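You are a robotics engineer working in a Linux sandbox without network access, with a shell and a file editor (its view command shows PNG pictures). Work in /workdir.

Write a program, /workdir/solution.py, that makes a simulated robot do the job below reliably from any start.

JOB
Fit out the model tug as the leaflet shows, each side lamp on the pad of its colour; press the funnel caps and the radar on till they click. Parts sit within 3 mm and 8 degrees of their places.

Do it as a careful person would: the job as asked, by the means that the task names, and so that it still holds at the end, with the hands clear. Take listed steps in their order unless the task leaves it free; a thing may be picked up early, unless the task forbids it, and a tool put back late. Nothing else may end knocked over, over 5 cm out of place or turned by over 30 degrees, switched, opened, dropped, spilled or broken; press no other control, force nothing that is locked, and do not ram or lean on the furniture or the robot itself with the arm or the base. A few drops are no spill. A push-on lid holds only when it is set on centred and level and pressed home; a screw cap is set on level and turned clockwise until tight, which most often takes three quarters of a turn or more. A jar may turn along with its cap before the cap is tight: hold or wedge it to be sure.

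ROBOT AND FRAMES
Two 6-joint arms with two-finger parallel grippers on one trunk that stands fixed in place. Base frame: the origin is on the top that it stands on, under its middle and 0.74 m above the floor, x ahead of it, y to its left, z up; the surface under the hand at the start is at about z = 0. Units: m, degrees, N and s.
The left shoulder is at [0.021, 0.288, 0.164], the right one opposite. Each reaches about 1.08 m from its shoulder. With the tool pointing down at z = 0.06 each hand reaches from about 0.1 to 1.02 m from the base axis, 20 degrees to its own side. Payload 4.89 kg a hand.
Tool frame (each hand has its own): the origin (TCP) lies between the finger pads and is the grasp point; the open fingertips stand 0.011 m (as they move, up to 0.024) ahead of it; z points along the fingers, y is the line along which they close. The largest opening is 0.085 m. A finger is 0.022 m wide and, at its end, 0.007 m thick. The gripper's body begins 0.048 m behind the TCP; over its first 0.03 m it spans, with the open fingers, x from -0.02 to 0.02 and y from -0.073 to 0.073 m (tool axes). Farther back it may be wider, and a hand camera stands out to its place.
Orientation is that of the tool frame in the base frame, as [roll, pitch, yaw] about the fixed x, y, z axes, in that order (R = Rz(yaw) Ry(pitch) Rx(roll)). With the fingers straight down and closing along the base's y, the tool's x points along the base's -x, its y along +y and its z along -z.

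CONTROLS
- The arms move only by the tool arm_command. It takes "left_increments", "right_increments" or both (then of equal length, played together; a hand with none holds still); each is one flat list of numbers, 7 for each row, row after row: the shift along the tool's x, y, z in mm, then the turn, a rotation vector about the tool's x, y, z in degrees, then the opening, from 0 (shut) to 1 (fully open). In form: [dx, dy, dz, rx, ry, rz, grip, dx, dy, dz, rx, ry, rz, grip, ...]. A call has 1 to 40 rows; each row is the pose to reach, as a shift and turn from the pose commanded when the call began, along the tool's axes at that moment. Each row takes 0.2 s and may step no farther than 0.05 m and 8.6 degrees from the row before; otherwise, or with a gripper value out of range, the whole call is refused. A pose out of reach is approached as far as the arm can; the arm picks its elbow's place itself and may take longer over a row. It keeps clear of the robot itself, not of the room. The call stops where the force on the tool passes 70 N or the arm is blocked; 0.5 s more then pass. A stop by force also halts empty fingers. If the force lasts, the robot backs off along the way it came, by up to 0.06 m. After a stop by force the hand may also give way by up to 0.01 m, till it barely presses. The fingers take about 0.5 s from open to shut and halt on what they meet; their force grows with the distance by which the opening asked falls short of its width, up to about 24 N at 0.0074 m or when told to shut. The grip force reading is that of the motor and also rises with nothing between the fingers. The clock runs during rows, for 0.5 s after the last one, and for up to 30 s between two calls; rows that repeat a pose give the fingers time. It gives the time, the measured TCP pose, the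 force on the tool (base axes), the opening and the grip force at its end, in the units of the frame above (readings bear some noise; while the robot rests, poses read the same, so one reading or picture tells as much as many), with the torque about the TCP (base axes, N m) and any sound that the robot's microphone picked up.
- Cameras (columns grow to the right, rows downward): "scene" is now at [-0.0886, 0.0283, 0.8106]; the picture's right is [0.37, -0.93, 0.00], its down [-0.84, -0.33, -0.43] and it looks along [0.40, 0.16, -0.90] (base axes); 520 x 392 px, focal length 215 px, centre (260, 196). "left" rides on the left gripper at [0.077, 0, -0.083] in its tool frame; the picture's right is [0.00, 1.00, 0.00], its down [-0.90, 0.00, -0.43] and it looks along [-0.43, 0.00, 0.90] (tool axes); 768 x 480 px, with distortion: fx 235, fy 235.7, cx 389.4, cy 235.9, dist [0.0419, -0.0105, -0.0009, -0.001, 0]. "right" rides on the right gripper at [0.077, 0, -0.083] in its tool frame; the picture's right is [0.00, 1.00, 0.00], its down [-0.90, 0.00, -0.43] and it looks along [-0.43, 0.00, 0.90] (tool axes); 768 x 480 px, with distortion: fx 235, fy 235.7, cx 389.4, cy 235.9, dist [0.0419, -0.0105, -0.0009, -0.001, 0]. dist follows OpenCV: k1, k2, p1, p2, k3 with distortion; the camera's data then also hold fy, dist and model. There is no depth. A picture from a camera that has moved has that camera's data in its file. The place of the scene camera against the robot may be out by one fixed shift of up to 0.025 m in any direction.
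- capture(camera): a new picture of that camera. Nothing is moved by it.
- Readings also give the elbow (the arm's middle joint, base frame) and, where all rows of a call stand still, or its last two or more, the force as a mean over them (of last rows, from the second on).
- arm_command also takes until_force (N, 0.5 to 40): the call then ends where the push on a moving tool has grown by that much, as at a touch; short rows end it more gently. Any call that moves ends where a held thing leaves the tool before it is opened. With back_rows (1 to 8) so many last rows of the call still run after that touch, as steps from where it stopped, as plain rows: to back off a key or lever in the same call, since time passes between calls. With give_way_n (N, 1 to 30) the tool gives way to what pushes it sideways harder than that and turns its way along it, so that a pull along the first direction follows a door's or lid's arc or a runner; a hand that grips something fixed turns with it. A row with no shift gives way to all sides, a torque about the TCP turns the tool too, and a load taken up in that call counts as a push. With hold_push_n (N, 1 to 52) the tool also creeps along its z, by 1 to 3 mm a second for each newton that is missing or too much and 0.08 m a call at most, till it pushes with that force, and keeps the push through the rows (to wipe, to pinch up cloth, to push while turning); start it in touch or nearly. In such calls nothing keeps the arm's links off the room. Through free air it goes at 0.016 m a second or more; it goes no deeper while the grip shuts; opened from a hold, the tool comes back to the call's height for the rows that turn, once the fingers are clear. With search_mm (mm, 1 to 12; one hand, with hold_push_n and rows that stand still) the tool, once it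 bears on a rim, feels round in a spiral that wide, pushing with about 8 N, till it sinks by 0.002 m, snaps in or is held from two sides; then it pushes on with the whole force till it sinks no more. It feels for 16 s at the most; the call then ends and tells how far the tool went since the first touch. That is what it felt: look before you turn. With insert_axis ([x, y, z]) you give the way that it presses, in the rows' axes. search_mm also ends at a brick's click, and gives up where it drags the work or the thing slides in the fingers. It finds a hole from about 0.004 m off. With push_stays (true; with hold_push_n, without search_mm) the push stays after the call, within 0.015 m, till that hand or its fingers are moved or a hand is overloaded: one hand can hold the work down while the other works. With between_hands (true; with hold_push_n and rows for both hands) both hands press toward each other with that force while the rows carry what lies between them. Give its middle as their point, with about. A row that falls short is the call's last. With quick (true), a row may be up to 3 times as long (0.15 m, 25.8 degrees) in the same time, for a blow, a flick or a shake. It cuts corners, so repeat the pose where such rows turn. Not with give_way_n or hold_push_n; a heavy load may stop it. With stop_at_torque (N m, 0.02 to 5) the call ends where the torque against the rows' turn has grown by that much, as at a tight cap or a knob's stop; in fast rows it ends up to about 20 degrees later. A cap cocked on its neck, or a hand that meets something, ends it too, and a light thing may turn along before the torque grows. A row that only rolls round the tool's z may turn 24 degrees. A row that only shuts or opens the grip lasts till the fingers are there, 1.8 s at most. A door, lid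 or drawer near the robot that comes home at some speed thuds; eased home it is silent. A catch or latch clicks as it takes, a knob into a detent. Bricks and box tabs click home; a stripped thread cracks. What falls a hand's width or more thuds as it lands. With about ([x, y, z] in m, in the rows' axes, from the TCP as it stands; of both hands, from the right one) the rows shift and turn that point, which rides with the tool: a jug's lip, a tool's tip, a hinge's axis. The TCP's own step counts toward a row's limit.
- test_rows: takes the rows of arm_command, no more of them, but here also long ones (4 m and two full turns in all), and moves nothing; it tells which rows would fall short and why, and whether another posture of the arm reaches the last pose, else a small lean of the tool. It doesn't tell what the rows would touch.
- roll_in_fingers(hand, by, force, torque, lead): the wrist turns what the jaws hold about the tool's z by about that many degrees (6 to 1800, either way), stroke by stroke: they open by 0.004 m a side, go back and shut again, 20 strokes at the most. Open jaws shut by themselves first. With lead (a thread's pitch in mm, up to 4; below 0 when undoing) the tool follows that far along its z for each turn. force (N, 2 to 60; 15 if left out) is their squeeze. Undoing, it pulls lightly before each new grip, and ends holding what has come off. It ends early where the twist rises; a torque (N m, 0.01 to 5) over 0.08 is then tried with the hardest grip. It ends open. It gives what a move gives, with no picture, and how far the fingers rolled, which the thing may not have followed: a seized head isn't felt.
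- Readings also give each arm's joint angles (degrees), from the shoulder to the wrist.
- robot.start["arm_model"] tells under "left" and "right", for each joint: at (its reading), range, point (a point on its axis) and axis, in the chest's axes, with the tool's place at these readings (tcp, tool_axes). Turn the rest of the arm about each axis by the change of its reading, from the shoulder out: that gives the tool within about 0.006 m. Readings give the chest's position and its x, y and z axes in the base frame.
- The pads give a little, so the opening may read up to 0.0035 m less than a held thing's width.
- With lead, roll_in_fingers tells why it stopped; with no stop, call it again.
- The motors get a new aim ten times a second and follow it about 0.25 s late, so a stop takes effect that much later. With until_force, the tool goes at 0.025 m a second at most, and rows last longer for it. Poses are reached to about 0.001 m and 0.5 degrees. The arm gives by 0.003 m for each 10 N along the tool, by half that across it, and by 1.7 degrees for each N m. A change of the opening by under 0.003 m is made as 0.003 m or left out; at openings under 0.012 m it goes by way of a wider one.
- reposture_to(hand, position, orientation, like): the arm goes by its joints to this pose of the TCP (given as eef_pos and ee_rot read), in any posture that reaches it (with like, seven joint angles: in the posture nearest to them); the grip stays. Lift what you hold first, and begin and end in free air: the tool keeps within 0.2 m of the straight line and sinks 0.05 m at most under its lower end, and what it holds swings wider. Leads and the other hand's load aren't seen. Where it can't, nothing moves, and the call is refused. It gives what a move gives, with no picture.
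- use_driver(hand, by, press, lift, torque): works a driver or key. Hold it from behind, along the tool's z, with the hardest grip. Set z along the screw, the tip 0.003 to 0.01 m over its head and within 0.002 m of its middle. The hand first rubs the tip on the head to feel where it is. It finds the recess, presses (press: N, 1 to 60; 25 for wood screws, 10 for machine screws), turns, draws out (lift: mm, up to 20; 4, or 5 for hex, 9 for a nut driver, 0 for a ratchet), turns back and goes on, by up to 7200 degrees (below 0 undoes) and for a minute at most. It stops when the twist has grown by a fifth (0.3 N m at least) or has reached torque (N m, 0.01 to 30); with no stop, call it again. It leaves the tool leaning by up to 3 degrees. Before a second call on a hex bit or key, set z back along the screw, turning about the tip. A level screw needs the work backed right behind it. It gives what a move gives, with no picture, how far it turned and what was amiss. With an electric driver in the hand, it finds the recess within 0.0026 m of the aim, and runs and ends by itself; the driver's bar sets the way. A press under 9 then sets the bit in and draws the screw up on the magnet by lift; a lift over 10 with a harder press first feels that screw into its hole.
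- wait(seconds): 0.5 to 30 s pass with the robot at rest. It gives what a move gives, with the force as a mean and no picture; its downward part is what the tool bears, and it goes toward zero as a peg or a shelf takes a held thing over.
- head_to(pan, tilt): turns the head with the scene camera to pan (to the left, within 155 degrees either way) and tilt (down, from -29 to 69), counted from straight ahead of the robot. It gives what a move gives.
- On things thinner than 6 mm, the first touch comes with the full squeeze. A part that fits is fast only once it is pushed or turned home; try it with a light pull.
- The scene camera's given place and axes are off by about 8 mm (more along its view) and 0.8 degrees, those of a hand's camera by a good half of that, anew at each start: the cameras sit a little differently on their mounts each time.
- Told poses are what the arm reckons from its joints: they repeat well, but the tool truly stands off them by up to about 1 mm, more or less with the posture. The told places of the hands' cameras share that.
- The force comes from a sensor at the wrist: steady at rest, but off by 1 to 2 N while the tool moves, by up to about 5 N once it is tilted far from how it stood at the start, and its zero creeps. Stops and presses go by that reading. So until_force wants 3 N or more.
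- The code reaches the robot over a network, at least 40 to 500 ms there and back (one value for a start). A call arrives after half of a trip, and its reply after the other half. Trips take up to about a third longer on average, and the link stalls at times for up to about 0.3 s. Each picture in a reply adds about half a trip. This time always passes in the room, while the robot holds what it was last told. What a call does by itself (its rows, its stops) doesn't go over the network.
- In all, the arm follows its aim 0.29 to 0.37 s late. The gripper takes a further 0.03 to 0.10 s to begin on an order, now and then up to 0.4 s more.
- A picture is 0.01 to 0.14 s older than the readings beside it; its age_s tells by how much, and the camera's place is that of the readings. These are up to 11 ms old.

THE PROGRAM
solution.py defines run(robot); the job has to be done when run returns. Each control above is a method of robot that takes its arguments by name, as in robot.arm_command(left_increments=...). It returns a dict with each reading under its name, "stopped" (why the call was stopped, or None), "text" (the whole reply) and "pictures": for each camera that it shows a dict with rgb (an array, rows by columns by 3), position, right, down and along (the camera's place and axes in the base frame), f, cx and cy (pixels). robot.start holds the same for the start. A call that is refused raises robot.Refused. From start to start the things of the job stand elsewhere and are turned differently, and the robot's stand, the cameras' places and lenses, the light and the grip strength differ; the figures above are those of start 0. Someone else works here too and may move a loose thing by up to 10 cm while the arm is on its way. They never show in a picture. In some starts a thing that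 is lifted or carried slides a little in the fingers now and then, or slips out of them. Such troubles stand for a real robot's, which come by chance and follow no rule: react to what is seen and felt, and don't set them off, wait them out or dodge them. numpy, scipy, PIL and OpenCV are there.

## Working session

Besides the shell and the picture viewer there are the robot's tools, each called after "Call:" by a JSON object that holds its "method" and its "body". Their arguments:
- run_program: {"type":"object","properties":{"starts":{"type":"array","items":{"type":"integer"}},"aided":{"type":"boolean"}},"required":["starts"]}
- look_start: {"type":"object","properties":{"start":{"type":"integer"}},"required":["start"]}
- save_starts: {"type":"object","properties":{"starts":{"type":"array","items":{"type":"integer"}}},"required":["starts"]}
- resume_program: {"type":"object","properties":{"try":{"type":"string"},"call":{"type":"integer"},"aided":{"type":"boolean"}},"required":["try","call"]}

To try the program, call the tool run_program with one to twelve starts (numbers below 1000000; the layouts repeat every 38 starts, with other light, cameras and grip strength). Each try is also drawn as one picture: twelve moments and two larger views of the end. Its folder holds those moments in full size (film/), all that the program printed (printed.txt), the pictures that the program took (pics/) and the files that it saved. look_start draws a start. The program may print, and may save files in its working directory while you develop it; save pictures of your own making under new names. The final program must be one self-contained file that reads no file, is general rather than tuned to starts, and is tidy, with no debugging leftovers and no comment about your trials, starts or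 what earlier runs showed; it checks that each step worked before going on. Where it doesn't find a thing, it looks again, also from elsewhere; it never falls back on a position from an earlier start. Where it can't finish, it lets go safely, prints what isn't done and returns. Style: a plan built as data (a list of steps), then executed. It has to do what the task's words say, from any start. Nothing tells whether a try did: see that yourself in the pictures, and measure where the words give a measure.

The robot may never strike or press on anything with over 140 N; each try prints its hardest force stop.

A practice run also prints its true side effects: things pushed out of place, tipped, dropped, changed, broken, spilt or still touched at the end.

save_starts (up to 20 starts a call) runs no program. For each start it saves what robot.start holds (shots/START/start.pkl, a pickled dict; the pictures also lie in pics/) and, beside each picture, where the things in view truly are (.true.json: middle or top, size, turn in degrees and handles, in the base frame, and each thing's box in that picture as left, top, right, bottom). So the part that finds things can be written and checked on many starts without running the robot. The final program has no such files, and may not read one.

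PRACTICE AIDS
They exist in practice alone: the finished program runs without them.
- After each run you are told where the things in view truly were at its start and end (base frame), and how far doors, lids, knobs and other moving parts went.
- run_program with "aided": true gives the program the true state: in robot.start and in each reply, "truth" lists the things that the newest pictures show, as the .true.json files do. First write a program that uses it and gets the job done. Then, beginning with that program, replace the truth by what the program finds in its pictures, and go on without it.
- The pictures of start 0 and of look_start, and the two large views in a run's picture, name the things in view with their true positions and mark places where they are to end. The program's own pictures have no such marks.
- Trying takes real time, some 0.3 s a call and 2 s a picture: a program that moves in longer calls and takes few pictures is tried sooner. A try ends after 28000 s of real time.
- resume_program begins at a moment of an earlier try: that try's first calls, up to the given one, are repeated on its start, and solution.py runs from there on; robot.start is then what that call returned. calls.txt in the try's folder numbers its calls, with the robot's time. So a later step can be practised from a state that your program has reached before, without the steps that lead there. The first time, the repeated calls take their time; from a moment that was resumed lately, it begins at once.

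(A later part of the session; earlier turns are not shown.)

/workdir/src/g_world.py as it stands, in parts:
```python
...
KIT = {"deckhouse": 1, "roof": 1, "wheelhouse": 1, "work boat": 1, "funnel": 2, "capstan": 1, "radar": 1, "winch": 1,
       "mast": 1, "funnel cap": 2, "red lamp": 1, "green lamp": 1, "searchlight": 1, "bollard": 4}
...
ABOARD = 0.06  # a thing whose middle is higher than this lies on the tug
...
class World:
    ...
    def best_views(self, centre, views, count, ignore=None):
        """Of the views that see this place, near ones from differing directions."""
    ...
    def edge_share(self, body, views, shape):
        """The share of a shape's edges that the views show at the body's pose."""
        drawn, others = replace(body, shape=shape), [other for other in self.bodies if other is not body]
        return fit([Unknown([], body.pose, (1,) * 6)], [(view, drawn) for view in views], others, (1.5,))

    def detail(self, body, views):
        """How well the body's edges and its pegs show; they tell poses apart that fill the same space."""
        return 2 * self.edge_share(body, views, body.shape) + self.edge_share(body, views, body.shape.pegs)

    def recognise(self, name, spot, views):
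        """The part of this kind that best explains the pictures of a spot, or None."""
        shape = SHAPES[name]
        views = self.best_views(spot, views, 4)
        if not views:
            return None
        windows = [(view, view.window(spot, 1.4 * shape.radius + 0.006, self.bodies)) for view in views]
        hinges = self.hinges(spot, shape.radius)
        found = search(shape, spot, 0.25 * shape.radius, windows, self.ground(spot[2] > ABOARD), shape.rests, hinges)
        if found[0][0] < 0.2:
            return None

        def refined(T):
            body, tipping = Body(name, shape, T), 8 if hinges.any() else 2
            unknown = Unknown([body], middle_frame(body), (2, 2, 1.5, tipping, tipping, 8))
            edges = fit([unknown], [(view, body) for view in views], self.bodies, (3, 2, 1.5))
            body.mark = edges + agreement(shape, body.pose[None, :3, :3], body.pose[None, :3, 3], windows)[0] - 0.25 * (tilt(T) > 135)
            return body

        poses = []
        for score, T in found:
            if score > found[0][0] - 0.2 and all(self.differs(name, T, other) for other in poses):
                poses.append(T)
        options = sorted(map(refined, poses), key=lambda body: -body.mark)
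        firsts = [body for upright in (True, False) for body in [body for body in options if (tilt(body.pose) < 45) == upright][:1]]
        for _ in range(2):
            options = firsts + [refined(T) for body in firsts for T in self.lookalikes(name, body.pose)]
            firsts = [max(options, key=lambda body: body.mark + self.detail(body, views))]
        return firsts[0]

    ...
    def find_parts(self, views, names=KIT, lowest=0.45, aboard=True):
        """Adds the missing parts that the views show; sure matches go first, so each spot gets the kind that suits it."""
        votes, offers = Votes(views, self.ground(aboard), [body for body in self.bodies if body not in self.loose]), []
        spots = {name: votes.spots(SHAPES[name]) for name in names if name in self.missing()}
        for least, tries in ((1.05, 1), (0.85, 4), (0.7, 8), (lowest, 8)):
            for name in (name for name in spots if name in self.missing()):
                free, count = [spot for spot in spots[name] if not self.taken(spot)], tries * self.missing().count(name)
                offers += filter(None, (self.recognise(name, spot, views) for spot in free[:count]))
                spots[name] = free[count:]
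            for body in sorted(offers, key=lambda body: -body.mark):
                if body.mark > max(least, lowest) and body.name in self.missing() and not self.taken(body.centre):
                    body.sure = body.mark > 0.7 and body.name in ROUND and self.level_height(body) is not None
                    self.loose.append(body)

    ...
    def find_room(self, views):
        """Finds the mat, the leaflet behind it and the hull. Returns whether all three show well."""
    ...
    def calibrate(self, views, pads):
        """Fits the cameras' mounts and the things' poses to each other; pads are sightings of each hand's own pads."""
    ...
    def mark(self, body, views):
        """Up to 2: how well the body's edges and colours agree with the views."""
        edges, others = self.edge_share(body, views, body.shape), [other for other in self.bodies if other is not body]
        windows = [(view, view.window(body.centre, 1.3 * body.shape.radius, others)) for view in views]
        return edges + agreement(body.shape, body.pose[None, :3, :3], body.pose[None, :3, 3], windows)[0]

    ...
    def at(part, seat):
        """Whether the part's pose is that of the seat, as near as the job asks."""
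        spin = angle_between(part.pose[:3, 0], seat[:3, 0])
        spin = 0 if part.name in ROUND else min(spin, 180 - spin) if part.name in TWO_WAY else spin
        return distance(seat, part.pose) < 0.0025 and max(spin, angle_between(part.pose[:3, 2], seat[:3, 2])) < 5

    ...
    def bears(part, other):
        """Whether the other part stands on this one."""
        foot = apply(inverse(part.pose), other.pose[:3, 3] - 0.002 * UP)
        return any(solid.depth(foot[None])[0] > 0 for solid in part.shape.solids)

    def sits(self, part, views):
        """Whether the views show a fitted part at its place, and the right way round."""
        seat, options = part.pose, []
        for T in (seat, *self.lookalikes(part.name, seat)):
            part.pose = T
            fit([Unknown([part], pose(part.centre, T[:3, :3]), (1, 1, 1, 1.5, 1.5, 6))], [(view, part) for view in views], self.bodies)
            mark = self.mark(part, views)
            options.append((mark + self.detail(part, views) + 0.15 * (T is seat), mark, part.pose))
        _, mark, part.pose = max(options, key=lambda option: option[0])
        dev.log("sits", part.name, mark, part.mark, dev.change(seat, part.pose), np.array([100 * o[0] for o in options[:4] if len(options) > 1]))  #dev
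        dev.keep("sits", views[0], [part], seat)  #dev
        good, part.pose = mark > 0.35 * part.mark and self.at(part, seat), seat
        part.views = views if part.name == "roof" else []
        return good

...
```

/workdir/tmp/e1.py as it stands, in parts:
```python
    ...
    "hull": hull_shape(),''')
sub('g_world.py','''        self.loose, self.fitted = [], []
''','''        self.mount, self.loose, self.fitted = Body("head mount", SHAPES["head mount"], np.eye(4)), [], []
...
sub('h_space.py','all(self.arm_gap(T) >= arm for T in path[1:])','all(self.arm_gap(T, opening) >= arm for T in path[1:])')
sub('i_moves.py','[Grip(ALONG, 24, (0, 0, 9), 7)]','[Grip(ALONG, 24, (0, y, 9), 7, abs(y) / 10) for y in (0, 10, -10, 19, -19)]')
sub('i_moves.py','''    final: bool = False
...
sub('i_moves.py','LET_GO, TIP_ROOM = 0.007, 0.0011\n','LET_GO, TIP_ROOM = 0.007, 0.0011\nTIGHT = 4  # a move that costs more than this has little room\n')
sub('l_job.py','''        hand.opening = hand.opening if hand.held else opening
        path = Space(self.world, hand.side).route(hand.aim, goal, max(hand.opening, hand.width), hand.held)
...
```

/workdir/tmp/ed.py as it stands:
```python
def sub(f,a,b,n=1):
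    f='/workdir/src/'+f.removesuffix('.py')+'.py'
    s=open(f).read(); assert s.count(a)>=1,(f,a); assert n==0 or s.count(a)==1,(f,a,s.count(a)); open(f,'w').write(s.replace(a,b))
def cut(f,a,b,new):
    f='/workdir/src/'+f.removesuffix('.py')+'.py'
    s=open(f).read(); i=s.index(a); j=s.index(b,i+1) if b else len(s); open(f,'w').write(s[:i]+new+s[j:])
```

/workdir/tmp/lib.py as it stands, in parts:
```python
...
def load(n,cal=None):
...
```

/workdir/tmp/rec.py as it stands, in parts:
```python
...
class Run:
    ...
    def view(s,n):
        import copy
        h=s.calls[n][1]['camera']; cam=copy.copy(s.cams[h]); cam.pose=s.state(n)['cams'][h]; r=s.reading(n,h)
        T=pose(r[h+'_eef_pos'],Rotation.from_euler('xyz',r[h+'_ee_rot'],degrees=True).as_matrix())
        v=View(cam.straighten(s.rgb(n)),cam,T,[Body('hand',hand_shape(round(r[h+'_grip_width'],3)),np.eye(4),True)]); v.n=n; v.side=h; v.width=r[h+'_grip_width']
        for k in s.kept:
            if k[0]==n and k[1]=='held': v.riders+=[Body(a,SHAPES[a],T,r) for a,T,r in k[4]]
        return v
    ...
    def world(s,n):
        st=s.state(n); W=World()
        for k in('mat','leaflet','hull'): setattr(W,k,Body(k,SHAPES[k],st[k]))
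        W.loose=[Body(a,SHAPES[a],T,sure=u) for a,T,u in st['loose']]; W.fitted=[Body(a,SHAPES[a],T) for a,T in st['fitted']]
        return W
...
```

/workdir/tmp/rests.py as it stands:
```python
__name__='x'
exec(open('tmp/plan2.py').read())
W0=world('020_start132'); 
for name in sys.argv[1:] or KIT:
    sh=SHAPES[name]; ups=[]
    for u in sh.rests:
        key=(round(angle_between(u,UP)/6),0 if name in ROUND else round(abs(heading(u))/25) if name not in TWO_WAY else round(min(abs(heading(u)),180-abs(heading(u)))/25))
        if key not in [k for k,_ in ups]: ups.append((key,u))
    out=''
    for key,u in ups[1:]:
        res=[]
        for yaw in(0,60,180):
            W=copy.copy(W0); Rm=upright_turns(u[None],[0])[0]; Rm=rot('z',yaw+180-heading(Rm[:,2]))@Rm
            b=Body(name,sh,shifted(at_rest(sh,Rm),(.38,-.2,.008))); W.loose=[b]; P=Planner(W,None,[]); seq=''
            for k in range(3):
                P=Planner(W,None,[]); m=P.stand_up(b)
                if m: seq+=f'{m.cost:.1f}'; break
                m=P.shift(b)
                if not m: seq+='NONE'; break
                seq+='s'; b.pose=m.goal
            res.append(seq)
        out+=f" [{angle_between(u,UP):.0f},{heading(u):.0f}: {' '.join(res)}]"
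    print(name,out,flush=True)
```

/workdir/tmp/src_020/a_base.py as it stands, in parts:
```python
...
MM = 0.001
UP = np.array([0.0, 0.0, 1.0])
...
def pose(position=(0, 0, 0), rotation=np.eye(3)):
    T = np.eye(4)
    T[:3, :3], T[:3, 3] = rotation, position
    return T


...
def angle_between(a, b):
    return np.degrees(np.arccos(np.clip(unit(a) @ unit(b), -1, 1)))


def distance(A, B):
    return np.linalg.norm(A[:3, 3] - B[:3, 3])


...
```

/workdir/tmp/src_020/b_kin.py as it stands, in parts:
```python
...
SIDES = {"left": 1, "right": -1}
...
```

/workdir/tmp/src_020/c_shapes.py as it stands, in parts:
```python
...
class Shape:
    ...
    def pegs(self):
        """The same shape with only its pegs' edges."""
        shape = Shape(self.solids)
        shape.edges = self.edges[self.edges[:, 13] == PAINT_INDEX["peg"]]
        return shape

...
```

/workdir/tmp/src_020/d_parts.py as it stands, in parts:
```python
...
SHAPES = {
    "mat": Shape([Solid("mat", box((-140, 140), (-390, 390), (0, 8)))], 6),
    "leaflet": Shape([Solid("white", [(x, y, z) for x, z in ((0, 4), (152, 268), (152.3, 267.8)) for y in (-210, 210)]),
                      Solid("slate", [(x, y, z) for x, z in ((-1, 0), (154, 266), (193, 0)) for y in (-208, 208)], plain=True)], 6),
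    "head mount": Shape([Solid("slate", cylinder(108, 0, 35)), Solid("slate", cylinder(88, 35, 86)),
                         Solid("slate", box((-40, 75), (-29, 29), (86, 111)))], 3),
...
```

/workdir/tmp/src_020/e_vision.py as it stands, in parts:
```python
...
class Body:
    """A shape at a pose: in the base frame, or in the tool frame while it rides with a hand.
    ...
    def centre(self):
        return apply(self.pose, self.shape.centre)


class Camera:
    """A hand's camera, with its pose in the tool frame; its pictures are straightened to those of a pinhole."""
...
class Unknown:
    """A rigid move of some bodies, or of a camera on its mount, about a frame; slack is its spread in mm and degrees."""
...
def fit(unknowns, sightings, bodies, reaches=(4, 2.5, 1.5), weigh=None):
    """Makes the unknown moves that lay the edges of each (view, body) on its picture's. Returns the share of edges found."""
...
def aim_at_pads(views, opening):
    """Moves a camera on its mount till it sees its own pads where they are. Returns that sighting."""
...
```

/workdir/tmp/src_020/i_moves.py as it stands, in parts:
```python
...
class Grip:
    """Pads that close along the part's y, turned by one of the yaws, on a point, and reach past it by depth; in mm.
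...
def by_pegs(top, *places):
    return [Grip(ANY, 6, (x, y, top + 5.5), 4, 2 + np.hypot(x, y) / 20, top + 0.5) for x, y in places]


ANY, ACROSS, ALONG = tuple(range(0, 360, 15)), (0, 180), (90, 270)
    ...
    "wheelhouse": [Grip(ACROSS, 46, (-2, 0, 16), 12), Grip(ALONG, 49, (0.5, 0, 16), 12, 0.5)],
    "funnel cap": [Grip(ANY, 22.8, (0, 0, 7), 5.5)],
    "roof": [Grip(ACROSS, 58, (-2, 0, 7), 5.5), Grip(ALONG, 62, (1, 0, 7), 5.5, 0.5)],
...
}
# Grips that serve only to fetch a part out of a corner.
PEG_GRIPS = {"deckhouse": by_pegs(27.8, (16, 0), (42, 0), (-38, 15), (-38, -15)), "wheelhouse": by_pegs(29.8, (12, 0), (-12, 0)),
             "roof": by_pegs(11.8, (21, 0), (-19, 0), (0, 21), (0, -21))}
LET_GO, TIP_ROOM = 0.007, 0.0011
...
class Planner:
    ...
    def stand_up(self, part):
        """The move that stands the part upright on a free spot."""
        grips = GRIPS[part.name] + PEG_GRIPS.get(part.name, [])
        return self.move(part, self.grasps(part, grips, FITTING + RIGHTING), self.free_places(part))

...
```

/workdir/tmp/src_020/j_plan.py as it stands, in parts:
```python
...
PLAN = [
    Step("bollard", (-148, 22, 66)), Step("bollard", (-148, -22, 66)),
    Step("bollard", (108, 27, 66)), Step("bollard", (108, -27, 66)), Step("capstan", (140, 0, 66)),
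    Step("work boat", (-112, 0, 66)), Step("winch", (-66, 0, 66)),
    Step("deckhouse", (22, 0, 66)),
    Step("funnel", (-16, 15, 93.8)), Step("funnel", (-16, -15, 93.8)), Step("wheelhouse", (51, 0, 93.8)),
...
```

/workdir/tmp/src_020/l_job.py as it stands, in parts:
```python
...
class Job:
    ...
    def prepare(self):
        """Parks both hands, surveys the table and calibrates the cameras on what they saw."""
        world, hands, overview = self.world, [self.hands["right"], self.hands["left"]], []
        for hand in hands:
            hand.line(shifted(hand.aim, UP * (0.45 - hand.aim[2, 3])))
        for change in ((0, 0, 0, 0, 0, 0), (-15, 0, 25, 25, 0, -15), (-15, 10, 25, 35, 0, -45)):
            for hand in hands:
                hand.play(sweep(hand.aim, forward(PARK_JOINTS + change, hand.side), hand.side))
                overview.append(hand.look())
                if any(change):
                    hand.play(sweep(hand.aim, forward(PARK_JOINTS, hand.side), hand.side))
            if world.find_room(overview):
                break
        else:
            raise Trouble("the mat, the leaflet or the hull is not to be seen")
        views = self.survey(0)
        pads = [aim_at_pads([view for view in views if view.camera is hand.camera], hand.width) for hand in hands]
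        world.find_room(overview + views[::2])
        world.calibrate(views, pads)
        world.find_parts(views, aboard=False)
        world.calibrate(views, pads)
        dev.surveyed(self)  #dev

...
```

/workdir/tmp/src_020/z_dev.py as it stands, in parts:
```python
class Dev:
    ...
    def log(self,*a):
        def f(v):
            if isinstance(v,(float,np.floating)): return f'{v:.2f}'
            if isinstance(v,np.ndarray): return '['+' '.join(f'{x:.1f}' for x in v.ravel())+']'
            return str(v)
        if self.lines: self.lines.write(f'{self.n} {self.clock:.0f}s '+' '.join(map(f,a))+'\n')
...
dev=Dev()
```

View /workdir/tmp/o.png

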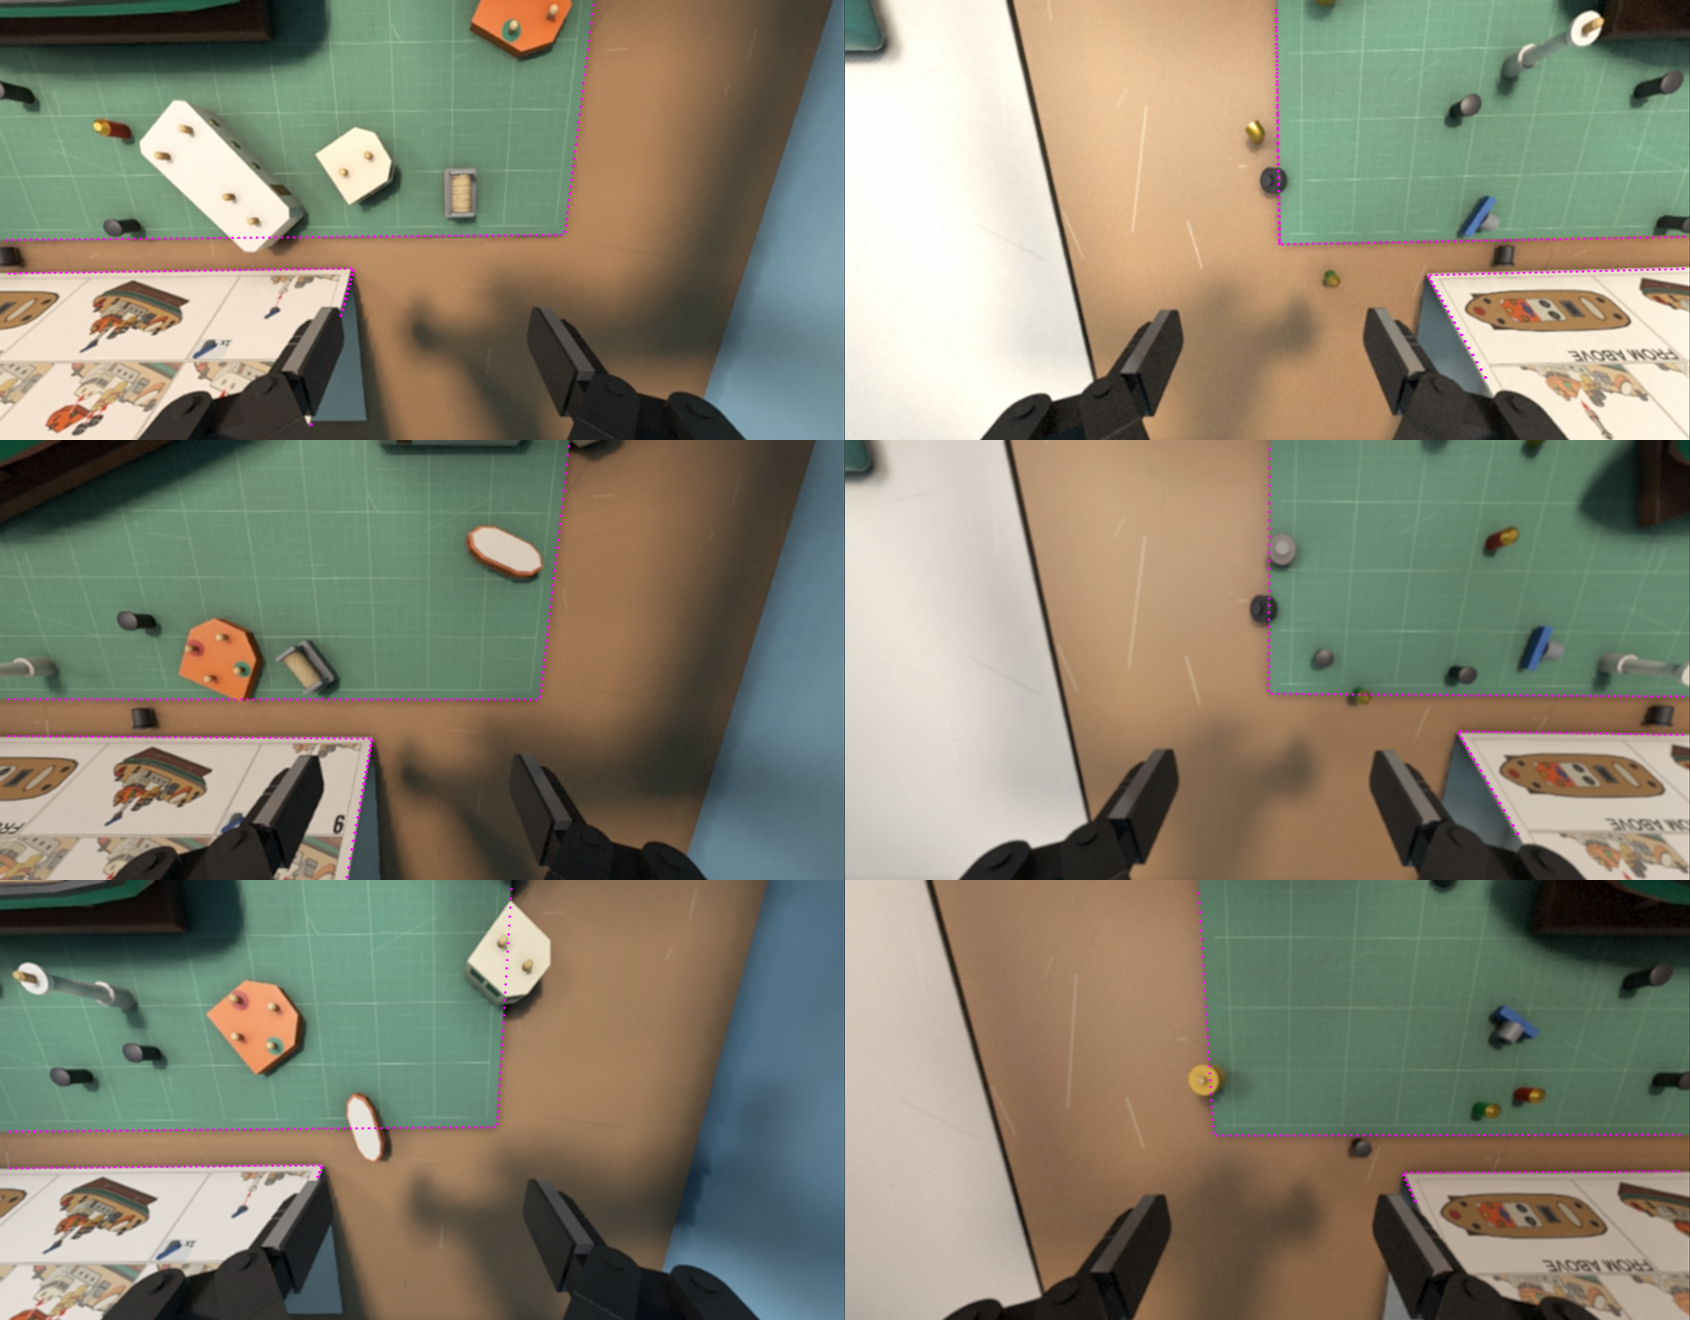

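```bash
cd /workdir; export OMP_NUM_THREADS=1; cat > tmp/room.py <<'E'
exec(open('/workdir/tmp/rec.py').read())
import time
for d in sys.argv[1:]:
    R=Run(d+'/'); n0=R.states[0]['n']; ns=[n for n in range(1,n0+1) if R.calls[n][0]=='capture']; V=[R.view(n) for n in ns]
    for h in SIDES:
        r=R.calls[0][2]; T=pose(r[h+'_eef_pos'],Rotation.from_euler('xyz',r[h+'_ee_rot'],degrees=True).as_matrix())
        p=dict(r['pictures'][h]); p['rgb']=np.zeros((480,768,3)); cam=Camera(p,T)
        for v in V:
            if v.side==h: v.camera=cam
    k=2
    pads=[aim_at_pads([v for v in V[k:] if v.side==h],V[k].width) for h in SIDES]
    W=World(); t=time.time(); out=d[-3:]
    for rep in range(2):
        ok=W.find_room(V[:k]+V[k:][::2]); out+=f' | {(W.mat.pose[:2,3]*1000).round(1)}'
        T0=W.mat.pose; sh=[]
        for dx,dy in((0,0),(8,0),(-8,0),(0,8),(0,-8)):
            b=Body('mat',W.mat.shape,T0@pose((dx*MM,dy*MM,0))); sh.append(fit([Unknown([b],b.pose,(1,1,.02,.002,.002,1))],[(v,b) for v in V[:k]+V[k:][::2]],[],(4,3)))
        W.calibrate(V[k:],pads); out+=f' {np.round(sh,2)} {(W.mat.pose[:2,3]*1000).round(1)}'
    print(out,round(time.time()-t),flush=True)
E
(python3 tmp/room.py 020_start{125,128,130,132,133,135} > tmp/a.txt 2>&1 &  python3 tmp/room.py 020_start{138,141,143,148,149,150} > tmp/b.txt 2>&1; wait); cat tmp/a.txt tmp/b.txt
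```

```text
125 | [285.3  55. ] [0.24 0.1  0.12 0.19 0.2 ] [284.4  55.3] | [284.5  55.1] [0.33 0.09 0.16 0.27 0.27] [284.4  55.3] 10
128 | [333.9 -44.5] [0.21 0.05 0.09 0.19 0.19] [334.5 -45.2] | [334.6 -44.8] [0.27 0.06 0.1  0.22 0.23] [334.6 -45.2] 11
130 | [335.1  56.3] [0.11 0.05 0.08 0.09 0.11] [334.1  55. ] | [334.3  55.2] [0.23 0.08 0.11 0.17 0.18] [334.2  55.2] 11
132 | [334.1  53.4] [0.2  0.07 0.12 0.18 0.17] [334.6  55. ] | [334.7  55. ] [0.31 0.1  0.16 0.22 0.23] [334.6  55. ] 10
133 | [333.9   4.7] [0.23 0.08 0.14 0.17 0.17] [334.6   5.1] | [334.7   5.2] [0.29 0.1  0.17 0.22 0.22] [334.7   5.1] 10
135 | [333.    3.4] [0.16 0.07 0.1  0.12 0.13] [334.   5.] | [334.2   5.2] [0.24 0.09 0.14 0.18 0.19] [334.2   5.2] 11
138 | [333.6 -44.8] [0.28 0.06 0.11 0.23 0.25] [334.1 -46. ] | [334.3 -45.7] [0.3  0.07 0.12 0.25 0.26] [334.1 -46. ] 11
141 | [333.4   5. ] [0.14 0.05 0.09 0.12 0.12] [334.4   5. ] | [334.7   5.2] [0.23 0.07 0.12 0.18 0.19] [334.5   5.3] 11
143 | [333.6  54.4] [0.19 0.09 0.12 0.14 0.15] [334.3  55.2] | [334.5  54.8] [0.29 0.1  0.15 0.21 0.22] [334.5  55.1] 11
148 | [317.9  65.5] [0.16 0.07 0.1  0.14 0.13] [318.4  65.1] | [318.2  65.1] [0.27 0.1  0.15 0.2  0.2 ] [318.3  65.2] 11
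149 | [334.6  55.3] [0.28 0.08 0.14 0.22 0.23] [334.4  55.4] | [334.5  55.3] [0.29 0.07 0.14 0.23 0.25] [334.4  55.4] 11
150 | [334.1 104. ] [0.17 0.06 0.1  0.13 0.13] [334.8 105.4] | [335.  105.4] [0.26 0.08 0.13 0.2  0.2 ] [334.8 105.3] 10
```

```bash
cd /workdir; for d in runs/020*; do echo $(basename $d) $(grep " room " $d/log.txt | tail -1 | cut -d' ' -f4-) "|" $(grep -E "^[0-9]+ [0-9]+s hull " $d/log.txt | head -8 | cut -d' ' -f4) "| min" $(grep -E "^[0-9]+ [0-9]+s hull " $d/log.txt | cut -d' ' -f4 | sort | head -2); done; export OMP_NUM_THREADS=1; sed -i 's/out+=f'"'"' | {(W.mat.pose\[:2,3\]\*1000).round(1)}'"'"'/out+=f" | {W.hull.mark:.2f}"/; s/out+=f'"'"' {np.round(sh,2)}.*$/pass/' tmp/room.py; (python3 tmp/room.py 020_start{125,128,130,132} > tmp/a.txt 2>&1 &  python3 tmp/room.py 020_start{138,141,143,148} > tmp/b.txt 2>&1; wait); cat tmp/a.txt tmp/b.txt
```

```text
020_start125 0.24 0.46 0.28 | 0.28 0.30 0.28 0.25 0.24 0.26 0.27 0.29 | min 0.17 0.18
020_start128 0.21 0.38 0.21 | 0.26 0.26 0.26 0.25 0.22 0.25 0.25 0.24 | min 0.14 0.14
020_start130 0.11 0.26 0.21 | 0.26 0.25 0.25 0.21 0.20 0.21 0.23 0.27 | min 0.14 0.15
020_start132 0.20 0.37 0.26 | 0.29 0.29 0.29 0.27 0.23 0.27 0.30 0.31 | min 0.19 0.19
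020_start133 0.14 0.39 0.24 | 0.27 0.25 0.27 0.32 0.28 0.31 0.30 0.27 | min 0.16 0.17
020_start135 0.17 0.27 0.26 | 0.30 0.29 0.30 0.27 0.25 0.27 0.27 0.28 | min 0.20 0.21
020_start138 0.28 0.44 0.29 | 0.30 0.28 0.30 0.27 0.25 0.26 0.29 0.27 | min 0.18 0.19
020_start141 0.14 0.25 0.23 | 0.25 0.24 0.22 0.23 0.21 0.22 0.22 0.23 | min 0.15 0.17
020_start143 0.12 0.28 0.24 | 0.26 0.29 0.28 0.26 0.23 0.26 0.28 0.30 | min 0.15 0.18
020_start148 0.16 0.37 0.23 | 0.30 0.29 0.28 0.27 0.25 0.27 0.28 0.31 | min 0.16 0.16
020_start149 0.28 0.51 0.33 | 0.27 0.27 0.26 0.25 0.23 0.25 0.28 0.30 | min 0.16 0.18
020_start150 0.17 0.32 0.28 | 0.30 0.32 0.30 0.26 0.22 0.25 0.30 0.29 | min 0.18 0.18
125 | 0.22 | 0.28 11
128 | 0.20 | 0.25 11
130 | 0.16 | 0.27 12
132 | 0.23 | 0.28 11
138 | 0.23 | 0.26 12
141 | 0.19 | 0.26 12
143 | 0.23 | 0.28 12
148 | 0.18 | 0.21 11
```

```bash
cd /workdir; export OMP_NUM_THREADS=1; cat > tmp/e.py <<'E'
exec(open('/workdir/tmp/ed.py').read())
sub('l_job.py','''        world.find_room(overview + views[::2])
        world.calibrate(views, pads)
''','''        for _ in range(2):
            world.find_room(overview + views[::2])
            world.calibrate(views, pads)
''',1)
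E
python3 tmp/e.py; python3 build.py; cat src/c_paints.py | cut -c1-200; sed -n 60,135p src/c_shapes.py; cat > tmp/pres.py <<'E'
exec(open('/workdir/tmp/rec.py').read())
out=[]
for d in sys.argv[2:]:
    R=Run(d+'/'); last={}
    for k in R.kept:
        if k[1]=='hull': last=k
        if k[1]!='sits' or k[0]>480: continue
        n=k[0]; v=R.view(n); W=R.world(n); bs=[Body(a,SHAPES[a],T) for a,T,r in last[4]]; W.hull,W.fitted=bs[0],bs[1:]; W.loose=[]
        me=min((b for b in W.fitted),key=lambda b:distance(b.pose,k[5]))
        cands=[(me,True)]
        for st in PLAN:
            T=W.hull.pose@st.place
            if all(distance(T,b.pose)>.004 for b in W.fitted):
                b=Body(st.part,SHAPES[st.part],T)
                if any(W.bears(o,b) for o in (W.hull,*W.fitted)) and W.best_views(b.centre,[v],1) and np.linalg.norm(v.pose[:3,3]-b.centre)<.26: cands.append((b,False))
        for b,present in cands:
            if not present: W.fitted.append(b)
            seat=b.pose
            fit([Unknown([b],pose(b.centre,seat[:3,:3]),(1,1,1,1.5,1.5,6))],[(v,b)],W.bodies)
            e=W.edge_share(b,[v],b.shape); m=W.mark(b,[v]); ok=W.at(b,seat); b.pose=seat; e0=W.edge_share(b,[v],b.shape)
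            W.fitted.remove(b)
            pg=Body('peg',Shape(pegs(0,9)),seat); pe=W.edge_share(pg,[v],pg.shape); pm=W.mark(pg,[v])-pe
            if present: W.fitted.append(b)
            out.append((d,n,b.name,present,e,e0,m-e,ok,pe,pm))
pickle.dump(out,open(sys.argv[1],'wb'))
E
(python3 tmp/pres.py tmp/p1.pkl 020_start{125,128,130,132,133,135} > tmp/a.txt 2>&1 &  python3 tmp/pres.py tmp/p2.pkl 020_start{138,141,143,148,149,150} > tmp/b.txt 2>&1; wait); tail -n 5 tmp/a.txt tmp/b.txt
cat > tmp/t.py <<'E'
import pickle,numpy as np
D=pickle.load(open('tmp/p1.pkl','rb'))+pickle.load(open('tmp/p2.pkl','rb'))
np.set_printoptions(precision=2,suppress=True,linewidth=200)
for name in dict.fromkeys(d[2] for d in D):
    for pr in(True,False):
        A=np.array([d[4:] for d in D if d[2]==name and d[3]==pr],float)
        if len(A): print(f'{name:12}',int(pr),f'{len(A):3}',' '.join(f'{t}{np.percentile(A[:,i],[0,50,100])}' for t,i in(('e',0),('e0',1),('ag',2),('pe',4),('pm',5))),'at %.2f'%A[:,3].mean())
E
python3 tmp/t.py
```

```text
2047 lines


# ---------------------------------------------------------------- colours

# How each paint looks from shade to full light: red, green, blue and the spread of its hue in per cent.
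PAINTS = {
    "mat": [(24, 46, 42, 4), (50, 84, 72, 3.5), (80, 123, 99, 3.5), (105, 158, 127, 3.5)],
    "table": [(26, 22, 16, 5), (53, 44, 32, 6), (100, 76, 53, 4), (140, 102, 68, 3.5), (175, 138, 103, 3.5)],
    "deck": [(70, 60, 40, 6), (106, 85, 58, 5), (171, 130, 80, 4), (205, 168, 114, 4)],
    "peg": [(70, 50, 25, 12), (130, 98, 56, 6), (185, 155, 105, 5)],
    "rope": [(45, 41, 31, 5), (88, 79, 59, 5), (166, 142, 100, 4)],
    "black": [(10, 14, 12, 7), (37, 39, 40, 5), (42, 37, 34, 4), (75, 73, 72, 4)],
    "slate": [(14, 17, 17, 8), (31, 37, 39, 6), (38, 50, 60, 6), (60, 66, 70, 5), (110, 113, 116, 4)],
    "white": [(65, 76, 70, 5), (115, 117, 107, 5), (206, 199, 185, 4)],
    "cream": [(62, 64, 48, 5), (101, 101, 76, 5), (220, 206, 172, 4)],
    "red": [(49, 19, 11, 16), (138, 40, 32, 10), (185, 77, 68, 10)],
    "orange": [(58, 30, 13, 9), (105, 44, 15, 8), (202, 98, 46, 12), (220, 140, 90, 7)],
    "yellow": [(55, 48, 14, 11), (100, 74, 18, 13), (208, 168, 71, 11)],
    "brass": [(55, 50, 15, 13), (108, 83, 22, 10), (200, 165, 65, 13)],
    "green": [(7, 34, 16, 12), (14, 70, 30, 16)],
    "blue": [(18, 32, 62, 10), (45, 70, 116, 9), (80, 105, 160, 8)],
}
PAINT_INDEX = {name: i for i, name in enumerate(PAINTS)}
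LEVELS, DARKEST, BRIGHTEST = 64, np.log(20), np.log(275)
UNSEEN = LEVELS ** 3


def colour_codes(rgb):
    level = ((np.log(np.clip(rgb, 0, 255) + 20) - DARKEST) / (BRIGHTEST - DARKEST) * (LEVELS - 1) + 0.5).astype(np.int32)
    return (level[..., 0] * LEVELS + level[..., 1]) * LEVELS + level[..., 2]


@lru_cache(maxsize=None)
def likeness_table():
    """For each paint and colour code, from 0 to 1: how much likelier that paint is than the surroundings."""
    r, g, b = np.meshgrid(*[np.linspace(DARKEST, BRIGHTEST, LEVELS, dtype=np.float32)] * 3, indexing="ij")
    density = np.zeros((len(PAINTS), LEVELS ** 3), np.float32)
    for row, swatches in zip(density, PAINTS.values()):
        for *rgb, spread in swatches:
            dr, dg, db = (channel.ravel() - np.log(value + 20) for channel, value in zip((r, g, b), rgb))
            hue = ((dr - dg) ** 2 + (db - dg) ** 2) / (spread / 100) ** 2
            row += (1 + hue / 12) ** -7 * np.exp(-((dr + dg + db) / 3) ** 2 / 0.15) / (spread / 100) ** 2 / len(swatches)
    ground = density[PAINT_INDEX["mat"]] + density[PAINT_INDEX["table"]]
    likeness = density / (density + 0.5 * ground + 0.02 * density.sum(axis=0) + 0.3)
    return np.c_[likeness, np.full(len(PAINTS), 0.5, np.float32)]


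@lru_cache(maxsize=None)
def shape_likeness(shape):
    return likeness_table()[shape.probes[2]].max(axis=0)
    @cached_property
    def edges(self):
        return self.exposed(np.vstack([solid.edge_samples(self.spacing) for solid in self.solids if not solid.plain]))

    @cached_property
    def skin(self):
        rows = np.vstack([solid.skin_samples(self.spacing) for solid in self.solids])
        return self.exposed(rows, 0.1 * MM * rows[:, 3:6])

    @cached_property
    def pegs(self):
        """The same shape with only its pegs' edges."""
        shape = Shape(self.solids)
        shape.edges = self.edges[self.edges[:, 13] == PAINT_INDEX["peg"]]
        return shape

    @cached_property
    def cloud(self):
        """Points all over the surface, some millimetres apart."""
        points = np.r_[self.edges[:, :3], self.skin[:, :3]]
        return np.float32(points[np.unique(points // (2.2 * self.spacing), axis=0, return_index=True)[1]])

    @cached_property
    def rests(self):
        """The directions that point up in the poses in which the shape can lie, upright first."""
        hull, middle = ConvexHull(self.corners), self.skin[:, :3].mean(axis=0)
        normals, heights = hull.equations[:, :3], -hull.equations[:, :3] @ middle - hull.equations[:, 3]
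        stable = [n for n, h in zip(normals, heights)
                  if all(np.all(normals @ (h * n + 1.2 * MM * side) <= heights + 1e-6) for side in unit(np.cross(n, np.r_[np.eye(3), -np.eye(3)])))
                  or abs(n[2]) < 0.3 and np.all(normals @ (h * n) <= heights + 1e-6)]
        return np.vstack([UP, np.unique(-np.array(stable).round(3), axis=0)])

    @cached_property
    def probes(self):
        """Some points of the skin, edge samples of a shell just outside it, and the paints that set it off from wood."""
        drawn = [solid for solid in self.solids if not solid.plain]
        main = [solid for solid in drawn if solid.paint != PAINT_INDEX["peg"]]
        skin = self.skin[np.max([solid.depth(self.skin[:, :3]) for solid in drawn], axis=0) > -0.01 * MM]
        shell = Solid("mat", np.vstack([solid.corners for solid in main]) / MM).edge_samples(self.radius / 4)
        shell[:, :3] += unit(shell[:, 6:9] + shell[:, 9:12]) * (1.5 * MM + 0.03 * self.radius)
        order = np.random.default_rng(0).permutation
        shares = np.bincount(skin[:, 6].astype(int), skin[:, 6] != PAINT_INDEX["rope"]) / len(skin)
        return np.float32(order(skin)[:240]), np.float32(order(shell)[:240]), sorted({s.paint for s in main if shares[s.paint] > 0.1})

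    def hides(self, points, eye):
        hidden, sight = np.zeros(len(points), bool), unit(eye - points)
        for solid in self.solids:
            offset = solid.centre - points
            ahead = np.maximum(np.einsum("ij,ij->i", offset, sight), 0)
            near = np.flatnonzero(~hidden & (np.einsum("ij,ij->i", offset, offset) - ahead ** 2 < solid.radius ** 2))
            if len(near):
                hidden[near] = solid.hides(points[near], eye)
        return hidden


def prism(outline, low, high):
    return [(x, y, z) for x, y in outline for z in (low, high)]


def box(xs, ys, zs):
    return list(itertools.product(xs, ys, zs))


def both_sides(half):
    return half + [(x, -y) for x, y in half]


def lathe(profile, at=(0, 0, 0), axis="z", facets=24):
    """A round piece from its (radius, height) pairs."""
    angles = np.arange(facets) * 2 * np.pi / facets
    points = np.array([(r * np.cos(a), r * np.sin(a), h) for r, h in profile for a in angles])
    return np.roll(points, "zxy".index(axis), axis=1) + at


def cylinder(diameter, low, high, **where):
    return lathe([(diameter / 2, low), (diameter / 2, high)], **where)
==> tmp/a.txt <==
                         ~~~~~~~~~^^^^^^^^^^^^^^^^^^^^^^^^^^^^^^^^^^^
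    return _nx.concatenate(arrs, 0, dtype=dtype, casting=casting)
           ~~~~~~~~~~~~~~~^^^^^^^^^^^^^^^^^^^^^^^^^^^^^^^^^^^^^^^
ValueError: need at least one array to concatenate

==> tmp/b.txt <==
                         ~~~~~~~~~^^^^^^^^^^^^^^^^^^^^^^^^^^^^^^^^^^^
    return _nx.concatenate(arrs, 0, dtype=dtype, casting=casting)
           ~~~~~~~~~~~~~~~^^^^^^^^^^^^^^^^^^^^^^^^^^^^^^^^^^^^^^^
ValueError: need at least one array to concatenateTraceback (most recent call last):
  File "/workdir/tmp/t.py", line 2, in <module>
    D=pickle.load(open('tmp/p1.pkl','rb'))+pickle.load(open('tmp/p2.pkl','rb'))
                  ~~~~^^^^^^^^^^^^^^^^^^^
FileNotFoundError: [Errno 2] No such file or directory: 'tmp/p1.pkl'
```

```bash
cd /workdir; export OMP_NUM_THREADS=1; sed -i "s/pm=W.mark(pg,\[v\])-pe/pm=0/; s/Shape(pegs(0,9))/PG/; 1a PG=Shape(pegs(0,9))" tmp/pres.py; (python3 tmp/pres.py tmp/p1.pkl 020_start{125,128,130,132,133,135} > tmp/a.txt 2>&1 &  python3 tmp/pres.py tmp/p2.pkl 020_start{138,141,143,148,149,150} > tmp/b.txt 2>&1; wait); tail -n 5 tmp/a.txt tmp/b.txt; sed -i "s/,('pm',5)//" tmp/t.py; python3 tmp/t.py
```

```text
==> tmp/a.txt <==

==> tmp/b.txt <==
bollard      1  48 e[0.18 0.28 0.41] e0[0.15 0.24 0.35] ag[0.48 0.61 0.74] pe[0.01 0.02 0.04] at 1.00
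bollard      0  23 e[0.02 0.03 0.04] e0[0.01 0.02 0.03] ag[-0.06  0.    0.  ] pe[0.07 0.17 0.23] at 1.00
work boat    1  12 e[0.2  0.26 0.31] e0[0.16 0.24 0.3 ] ag[0.24 0.67 0.79] pe[0.   0.   0.01] at 1.00
work boat    0  24 e[0.02 0.03 0.04] e0[0.02 0.02 0.04] ag[-0.21 -0.04  0.01] pe[0.03 0.05 0.07] at 1.00
winch        1  12 e[0.14 0.22 0.31] e0[0.14 0.18 0.25] ag[0.39 0.49 0.68] pe[0.01 0.02 0.11] at 1.00
winch        0  39 e[0.02 0.04 0.05] e0[0.01 0.02 0.04] ag[-0.08  0.03  0.16] pe[0.02 0.04 0.09] at 1.00
capstan      1  12 e[0.31 0.38 0.43] e0[0.28 0.34 0.4 ] ag[0.79 0.87 0.93] pe[0.   0.01 0.05] at 1.00
capstan      0  24 e[0.03 0.03 0.08] e0[0.02 0.03 0.04] ag[-0.12  0.    0.02] pe[0.1  0.18 0.24] at 1.00
deckhouse    1  14 e[0.33 0.5  0.57] e0[0.21 0.45 0.54] ag[0.71 0.86 0.96] pe[0.   0.01 0.09] at 1.00
deckhouse    0  54 e[0.02 0.07 0.12] e0[0.02 0.05 0.08] ag[-0.22 -0.05  0.05] pe[0.01 0.04 0.09] at 1.00
funnel       1  24 e[0.18 0.25 0.31] e0[0.16 0.24 0.31] ag[0.5  0.61 0.67] pe[0.01 0.03 0.08] at 1.00
funnel       0  39 e[0.01 0.02 0.05] e0[0.   0.01 0.04] ag[-0.09  0.    0.06] pe[0.   0.3  0.44] at 1.00
wheelhouse   1  13 e[0.16 0.35 0.43] e0[0.12 0.28 0.37] ag[-0.01  0.34  0.49] pe[0.   0.03 0.09] at 1.00
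wheelhouse   0  38 e[0.01 0.04 0.21] e0[0.01 0.02 0.08] ag[-0.2  -0.04  0.3 ] pe[0.   0.   0.06] at 1.00
funnel cap   1  23 e[0.16 0.29 0.38] e0[0.11 0.19 0.29] ag[0.33 0.72 0.8 ] pe[0.   0.01 0.02] at 1.00
funnel cap   0  73 e[0.02 0.03 0.06] e0[0.01 0.02 0.05] ag[-0.52 -0.09  0.04] pe[0.04 0.17 0.36] at 1.00
roof         1  11 e[0.27 0.31 0.42] e0[0.21 0.28 0.38] ag[0.65 0.8  0.84] pe[0.   0.01 0.02] at 1.00
roof         0  34 e[0.01 0.03 0.08] e0[0.01 0.02 0.06] ag[-0.15 -0.01  0.09] pe[0.   0.01 0.04] at 1.00
searchlight  1   8 e[0.2  0.22 0.34] e0[0.1  0.19 0.31] ag[0.45 0.54 0.72] pe[0.   0.02 0.05] at 1.00
searchlight  0  11 e[0.01 0.02 0.04] e0[0.01 0.01 0.03] ag[-0.09 -0.01  0.01] pe[0.05 0.24 0.31] at 1.00
green lamp   1   7 e[0.21 0.21 0.24] e0[0.17 0.22 0.24] ag[0.57 0.64 0.7 ] pe[0.01 0.01 0.03] at 1.00
green lamp   0  16 e[0.02 0.03 0.05] e0[0.01 0.02 0.03] ag[-0.01  0.08  0.19] pe[0.1  0.17 0.3 ] at 1.00
red lamp     1   6 e[0.19 0.22 0.24] e0[0.15 0.2  0.24] ag[0.22 0.39 0.48] pe[0.02 0.03 0.04] at 1.00
red lamp     0  24 e[0.01 0.03 0.05] e0[0.01 0.02 0.05] ag[-0.35 -0.05  0.18] pe[0.06 0.12 0.24] at 1.00
mast         1   5 e[0.21 0.25 0.28] e0[0.16 0.23 0.25] ag[0.61 0.68 0.7 ] pe[0.01 0.02 0.02] at 1.00
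mast         0  25 e[0.   0.02 0.04] e0[0.   0.01 0.04] ag[-0.2  -0.03  0.09] pe[0.09 0.22 0.31] at 1.00
radar        0   5 e[0.02 0.02 0.05] e0[0.01 0.02 0.03] ag[-0.01  0.04  0.11] pe[0.07 0.11 0.15] at 1.00
```

```bash
cd /workdir; export OMP_NUM_THREADS=1; cat > tmp/e.py <<'E'
exec(open('/workdir/tmp/ed.py').read())
sub('i_moves.py','''[Grip(ANY, 22.8, (0, 0, 7), 5.5)]''','''[Grip(ANY, 22.8, (0, 0, 7), 5.5), Grip(ANY, 22.8, (0, 0, 10), 5.5, 1.5)]''',1)
sub('g_world.py','''            mark = self.mark(part, views)
            options.append((mark + self.detail(part, views) + 0.15 * (T is seat), mark, part.pose))
        _, mark, part.pose = max(options, key=lambda option: option[0])
        dev.log("sits", part.name, mark, part.mark,''','''            options.append((self.mark(part, views) + self.detail(part, views) + 0.15 * (T is seat), part.pose))
        part.pose = max(options, key=lambda option: option[0])[1]
        shows = self.edge_share(part, views, part.shape) > 0.11 or self.mark(part, views) > 0.45
        dev.log("sits", part.name, self.mark(part, views), self.edge_share(part, views, part.shape),''',1)
sub('g_world.py','''mark > 0.35 * part.mark and self.at(part, seat), seat''','''shows and self.at(part, seat), seat''',1)
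sub('g_world.py','''                if body.mark > max(least, lowest) and body.name''','''                if body.mark > max(least, lowest, 0.6 * (body.centre[2] > ABOARD)) and body.name''',1)
E
python3 tmp/e.py; python3 build.py; (timeout 560 python3 tmp/rests.py "funnel cap" "red lamp" searchlight > tmp/a.txt 2>&1 & timeout 560 python3 tmp/rests.py bollard mast "work boat" winch > tmp/b.txt 2>&1; wait); cat tmp/a.txt tmp/b.txt
```

```text
2047 lines
funnel cap  [90,-172: 3.8 4.0 4.9] [180,-0: s3.7 s3.7 s3.7]
bollard  [85,-172: 2.5 2.7 2.8]
mast  [89,-172: 4.3 4.6 4.7] [180,-0: s5.0 s5.0 s4.4]
work boat  [90,180: sss sss sss] [180,-180: s2.3 s2.3 s2.3]
winch  [103,-180: s2.5 s2.5 s2.5] [97,-90: s2.5 3.3 s2.5] [180,0: s2.4 s2.4 ss2.5]
```

```bash
cd /workdir; export OMP_NUM_THREADS=1; cat > tmp/e.py <<'E'
exec(open('/workdir/tmp/ed.py').read())
sub('i_moves.py','''# Grips that serve only to fetch a part out of a corner.
PEG_GRIPS = {"deckhouse": by_pegs(27.8, (16, 0), (42, 0), (-38, 15), (-38, -15)), "wheelhouse": by_pegs(29.8, (12, 0), (-12, 0)),
             "roof": by_pegs(11.8, (21, 0), (-19, 0), (0, 21), (0, -21))}''','''# Grips that serve only to fetch a part out of a corner or to stand it up.
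SPARE_GRIPS = {"deckhouse": by_pegs(27.8, (16, 0), (42, 0), (-38, 15), (-38, -15)), "wheelhouse": by_pegs(29.8, (12, 0), (-12, 0)),
               "roof": by_pegs(11.8, (21, 0), (-19, 0), (0, 21), (0, -21)), "work boat": [Grip(ACROSS, 66, (0, 0, 11), 7, 3)],
               "funnel cap": [Grip(ANY, 22.8, (0, 0, 10), 5.5, 1.5)]}''',1)
sub('i_moves.py','''[Grip(ANY, 22.8, (0, 0, 7), 5.5), Grip(ANY, 22.8, (0, 0, 10), 5.5, 1.5)]''','''[Grip(ANY, 22.8, (0, 0, 7), 5.5)]''',1)
sub('i_moves.py','PEG_GRIPS.get','SPARE_GRIPS.get',1)
E
python3 tmp/e.py; python3 build.py; cat > tmp/t.py <<'E'
exec(open('tmp/lib.py').read())
for n in KIT:
    r=SHAPES[n].rests; print(n,len(r),sorted({round(angle_between(u,UP)) for u in r}))
E
python3 tmp/t.py; sed -i 's/^        out+=f" \[/        print(" .",name,key,res,round(time.time()-t0),flush=True,file=sys.stderr)\n        out+=f" [/; 1a import time; t0=time.time()' tmp/rests.py; (timeout 200 python3 tmp/rests.py "red lamp" > tmp/a.txt 2>&1 & timeout 200 python3 tmp/rests.py searchlight "work boat" > tmp/b.txt 2>&1; wait); cat tmp/a.txt tmp/b.txt
```

```text
2048 lines
deckhouse 7 [0, 90, 180]
roof 9 [0, 90, 180]
wheelhouse 12 [0, 90, 142, 159, 180]
work boat 5 [0, 90, 180]
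funnel 27 [0, 90, 180]
capstan 26 [0, 84]
radar 9 [0, 90, 121, 180]
winch 7 [0, 97, 103, 180]
mast 27 [0, 89, 180]
funnel cap 27 [0, 90, 180]
red lamp 27 [0, 90, 180]
green lamp 27 [0, 90, 180]
searchlight 11 [0, 86, 88, 90]
bollard 26 [0, 85]
 . red lamp (15, 0) ['sss', 'sss', 'sss'] 21
 . searchlight (15, 7) ['3.0', '3.2', '3.5'] 2
 . searchlight (15, 4) ['4.0', '4.2', '4.5'] 3
 . searchlight (0, 7) ['0.3', '0.3', '0.3'] 4
 . searchlight (15, 2) ['sss', 'sss', 'sss'] 25
 . searchlight (14, 2) ['sss', 'sss', 'sss'] 46
 . searchlight (15, 0) ['2.9', '3.2', '3.5'] 47
searchlight  [90,180: 3.0 3.2 3.5] [90,-90: 4.0 4.2 4.5] [0,-180: 0.3 0.3 0.3] [88,-58: sss sss sss] [86,-38: sss sss sss] [90,-6: 2.9 3.2 3.5]
 . work boat (15, 0) ['5.5', '5.5', '5.9'] 48
 . work boat (30, 0) ['s2.3', 's2.3', 's2.3'] 100
work boat  [90,180: 5.5 5.5 5.9] [180,-180: s2.3 s2.3 s2.3]
```

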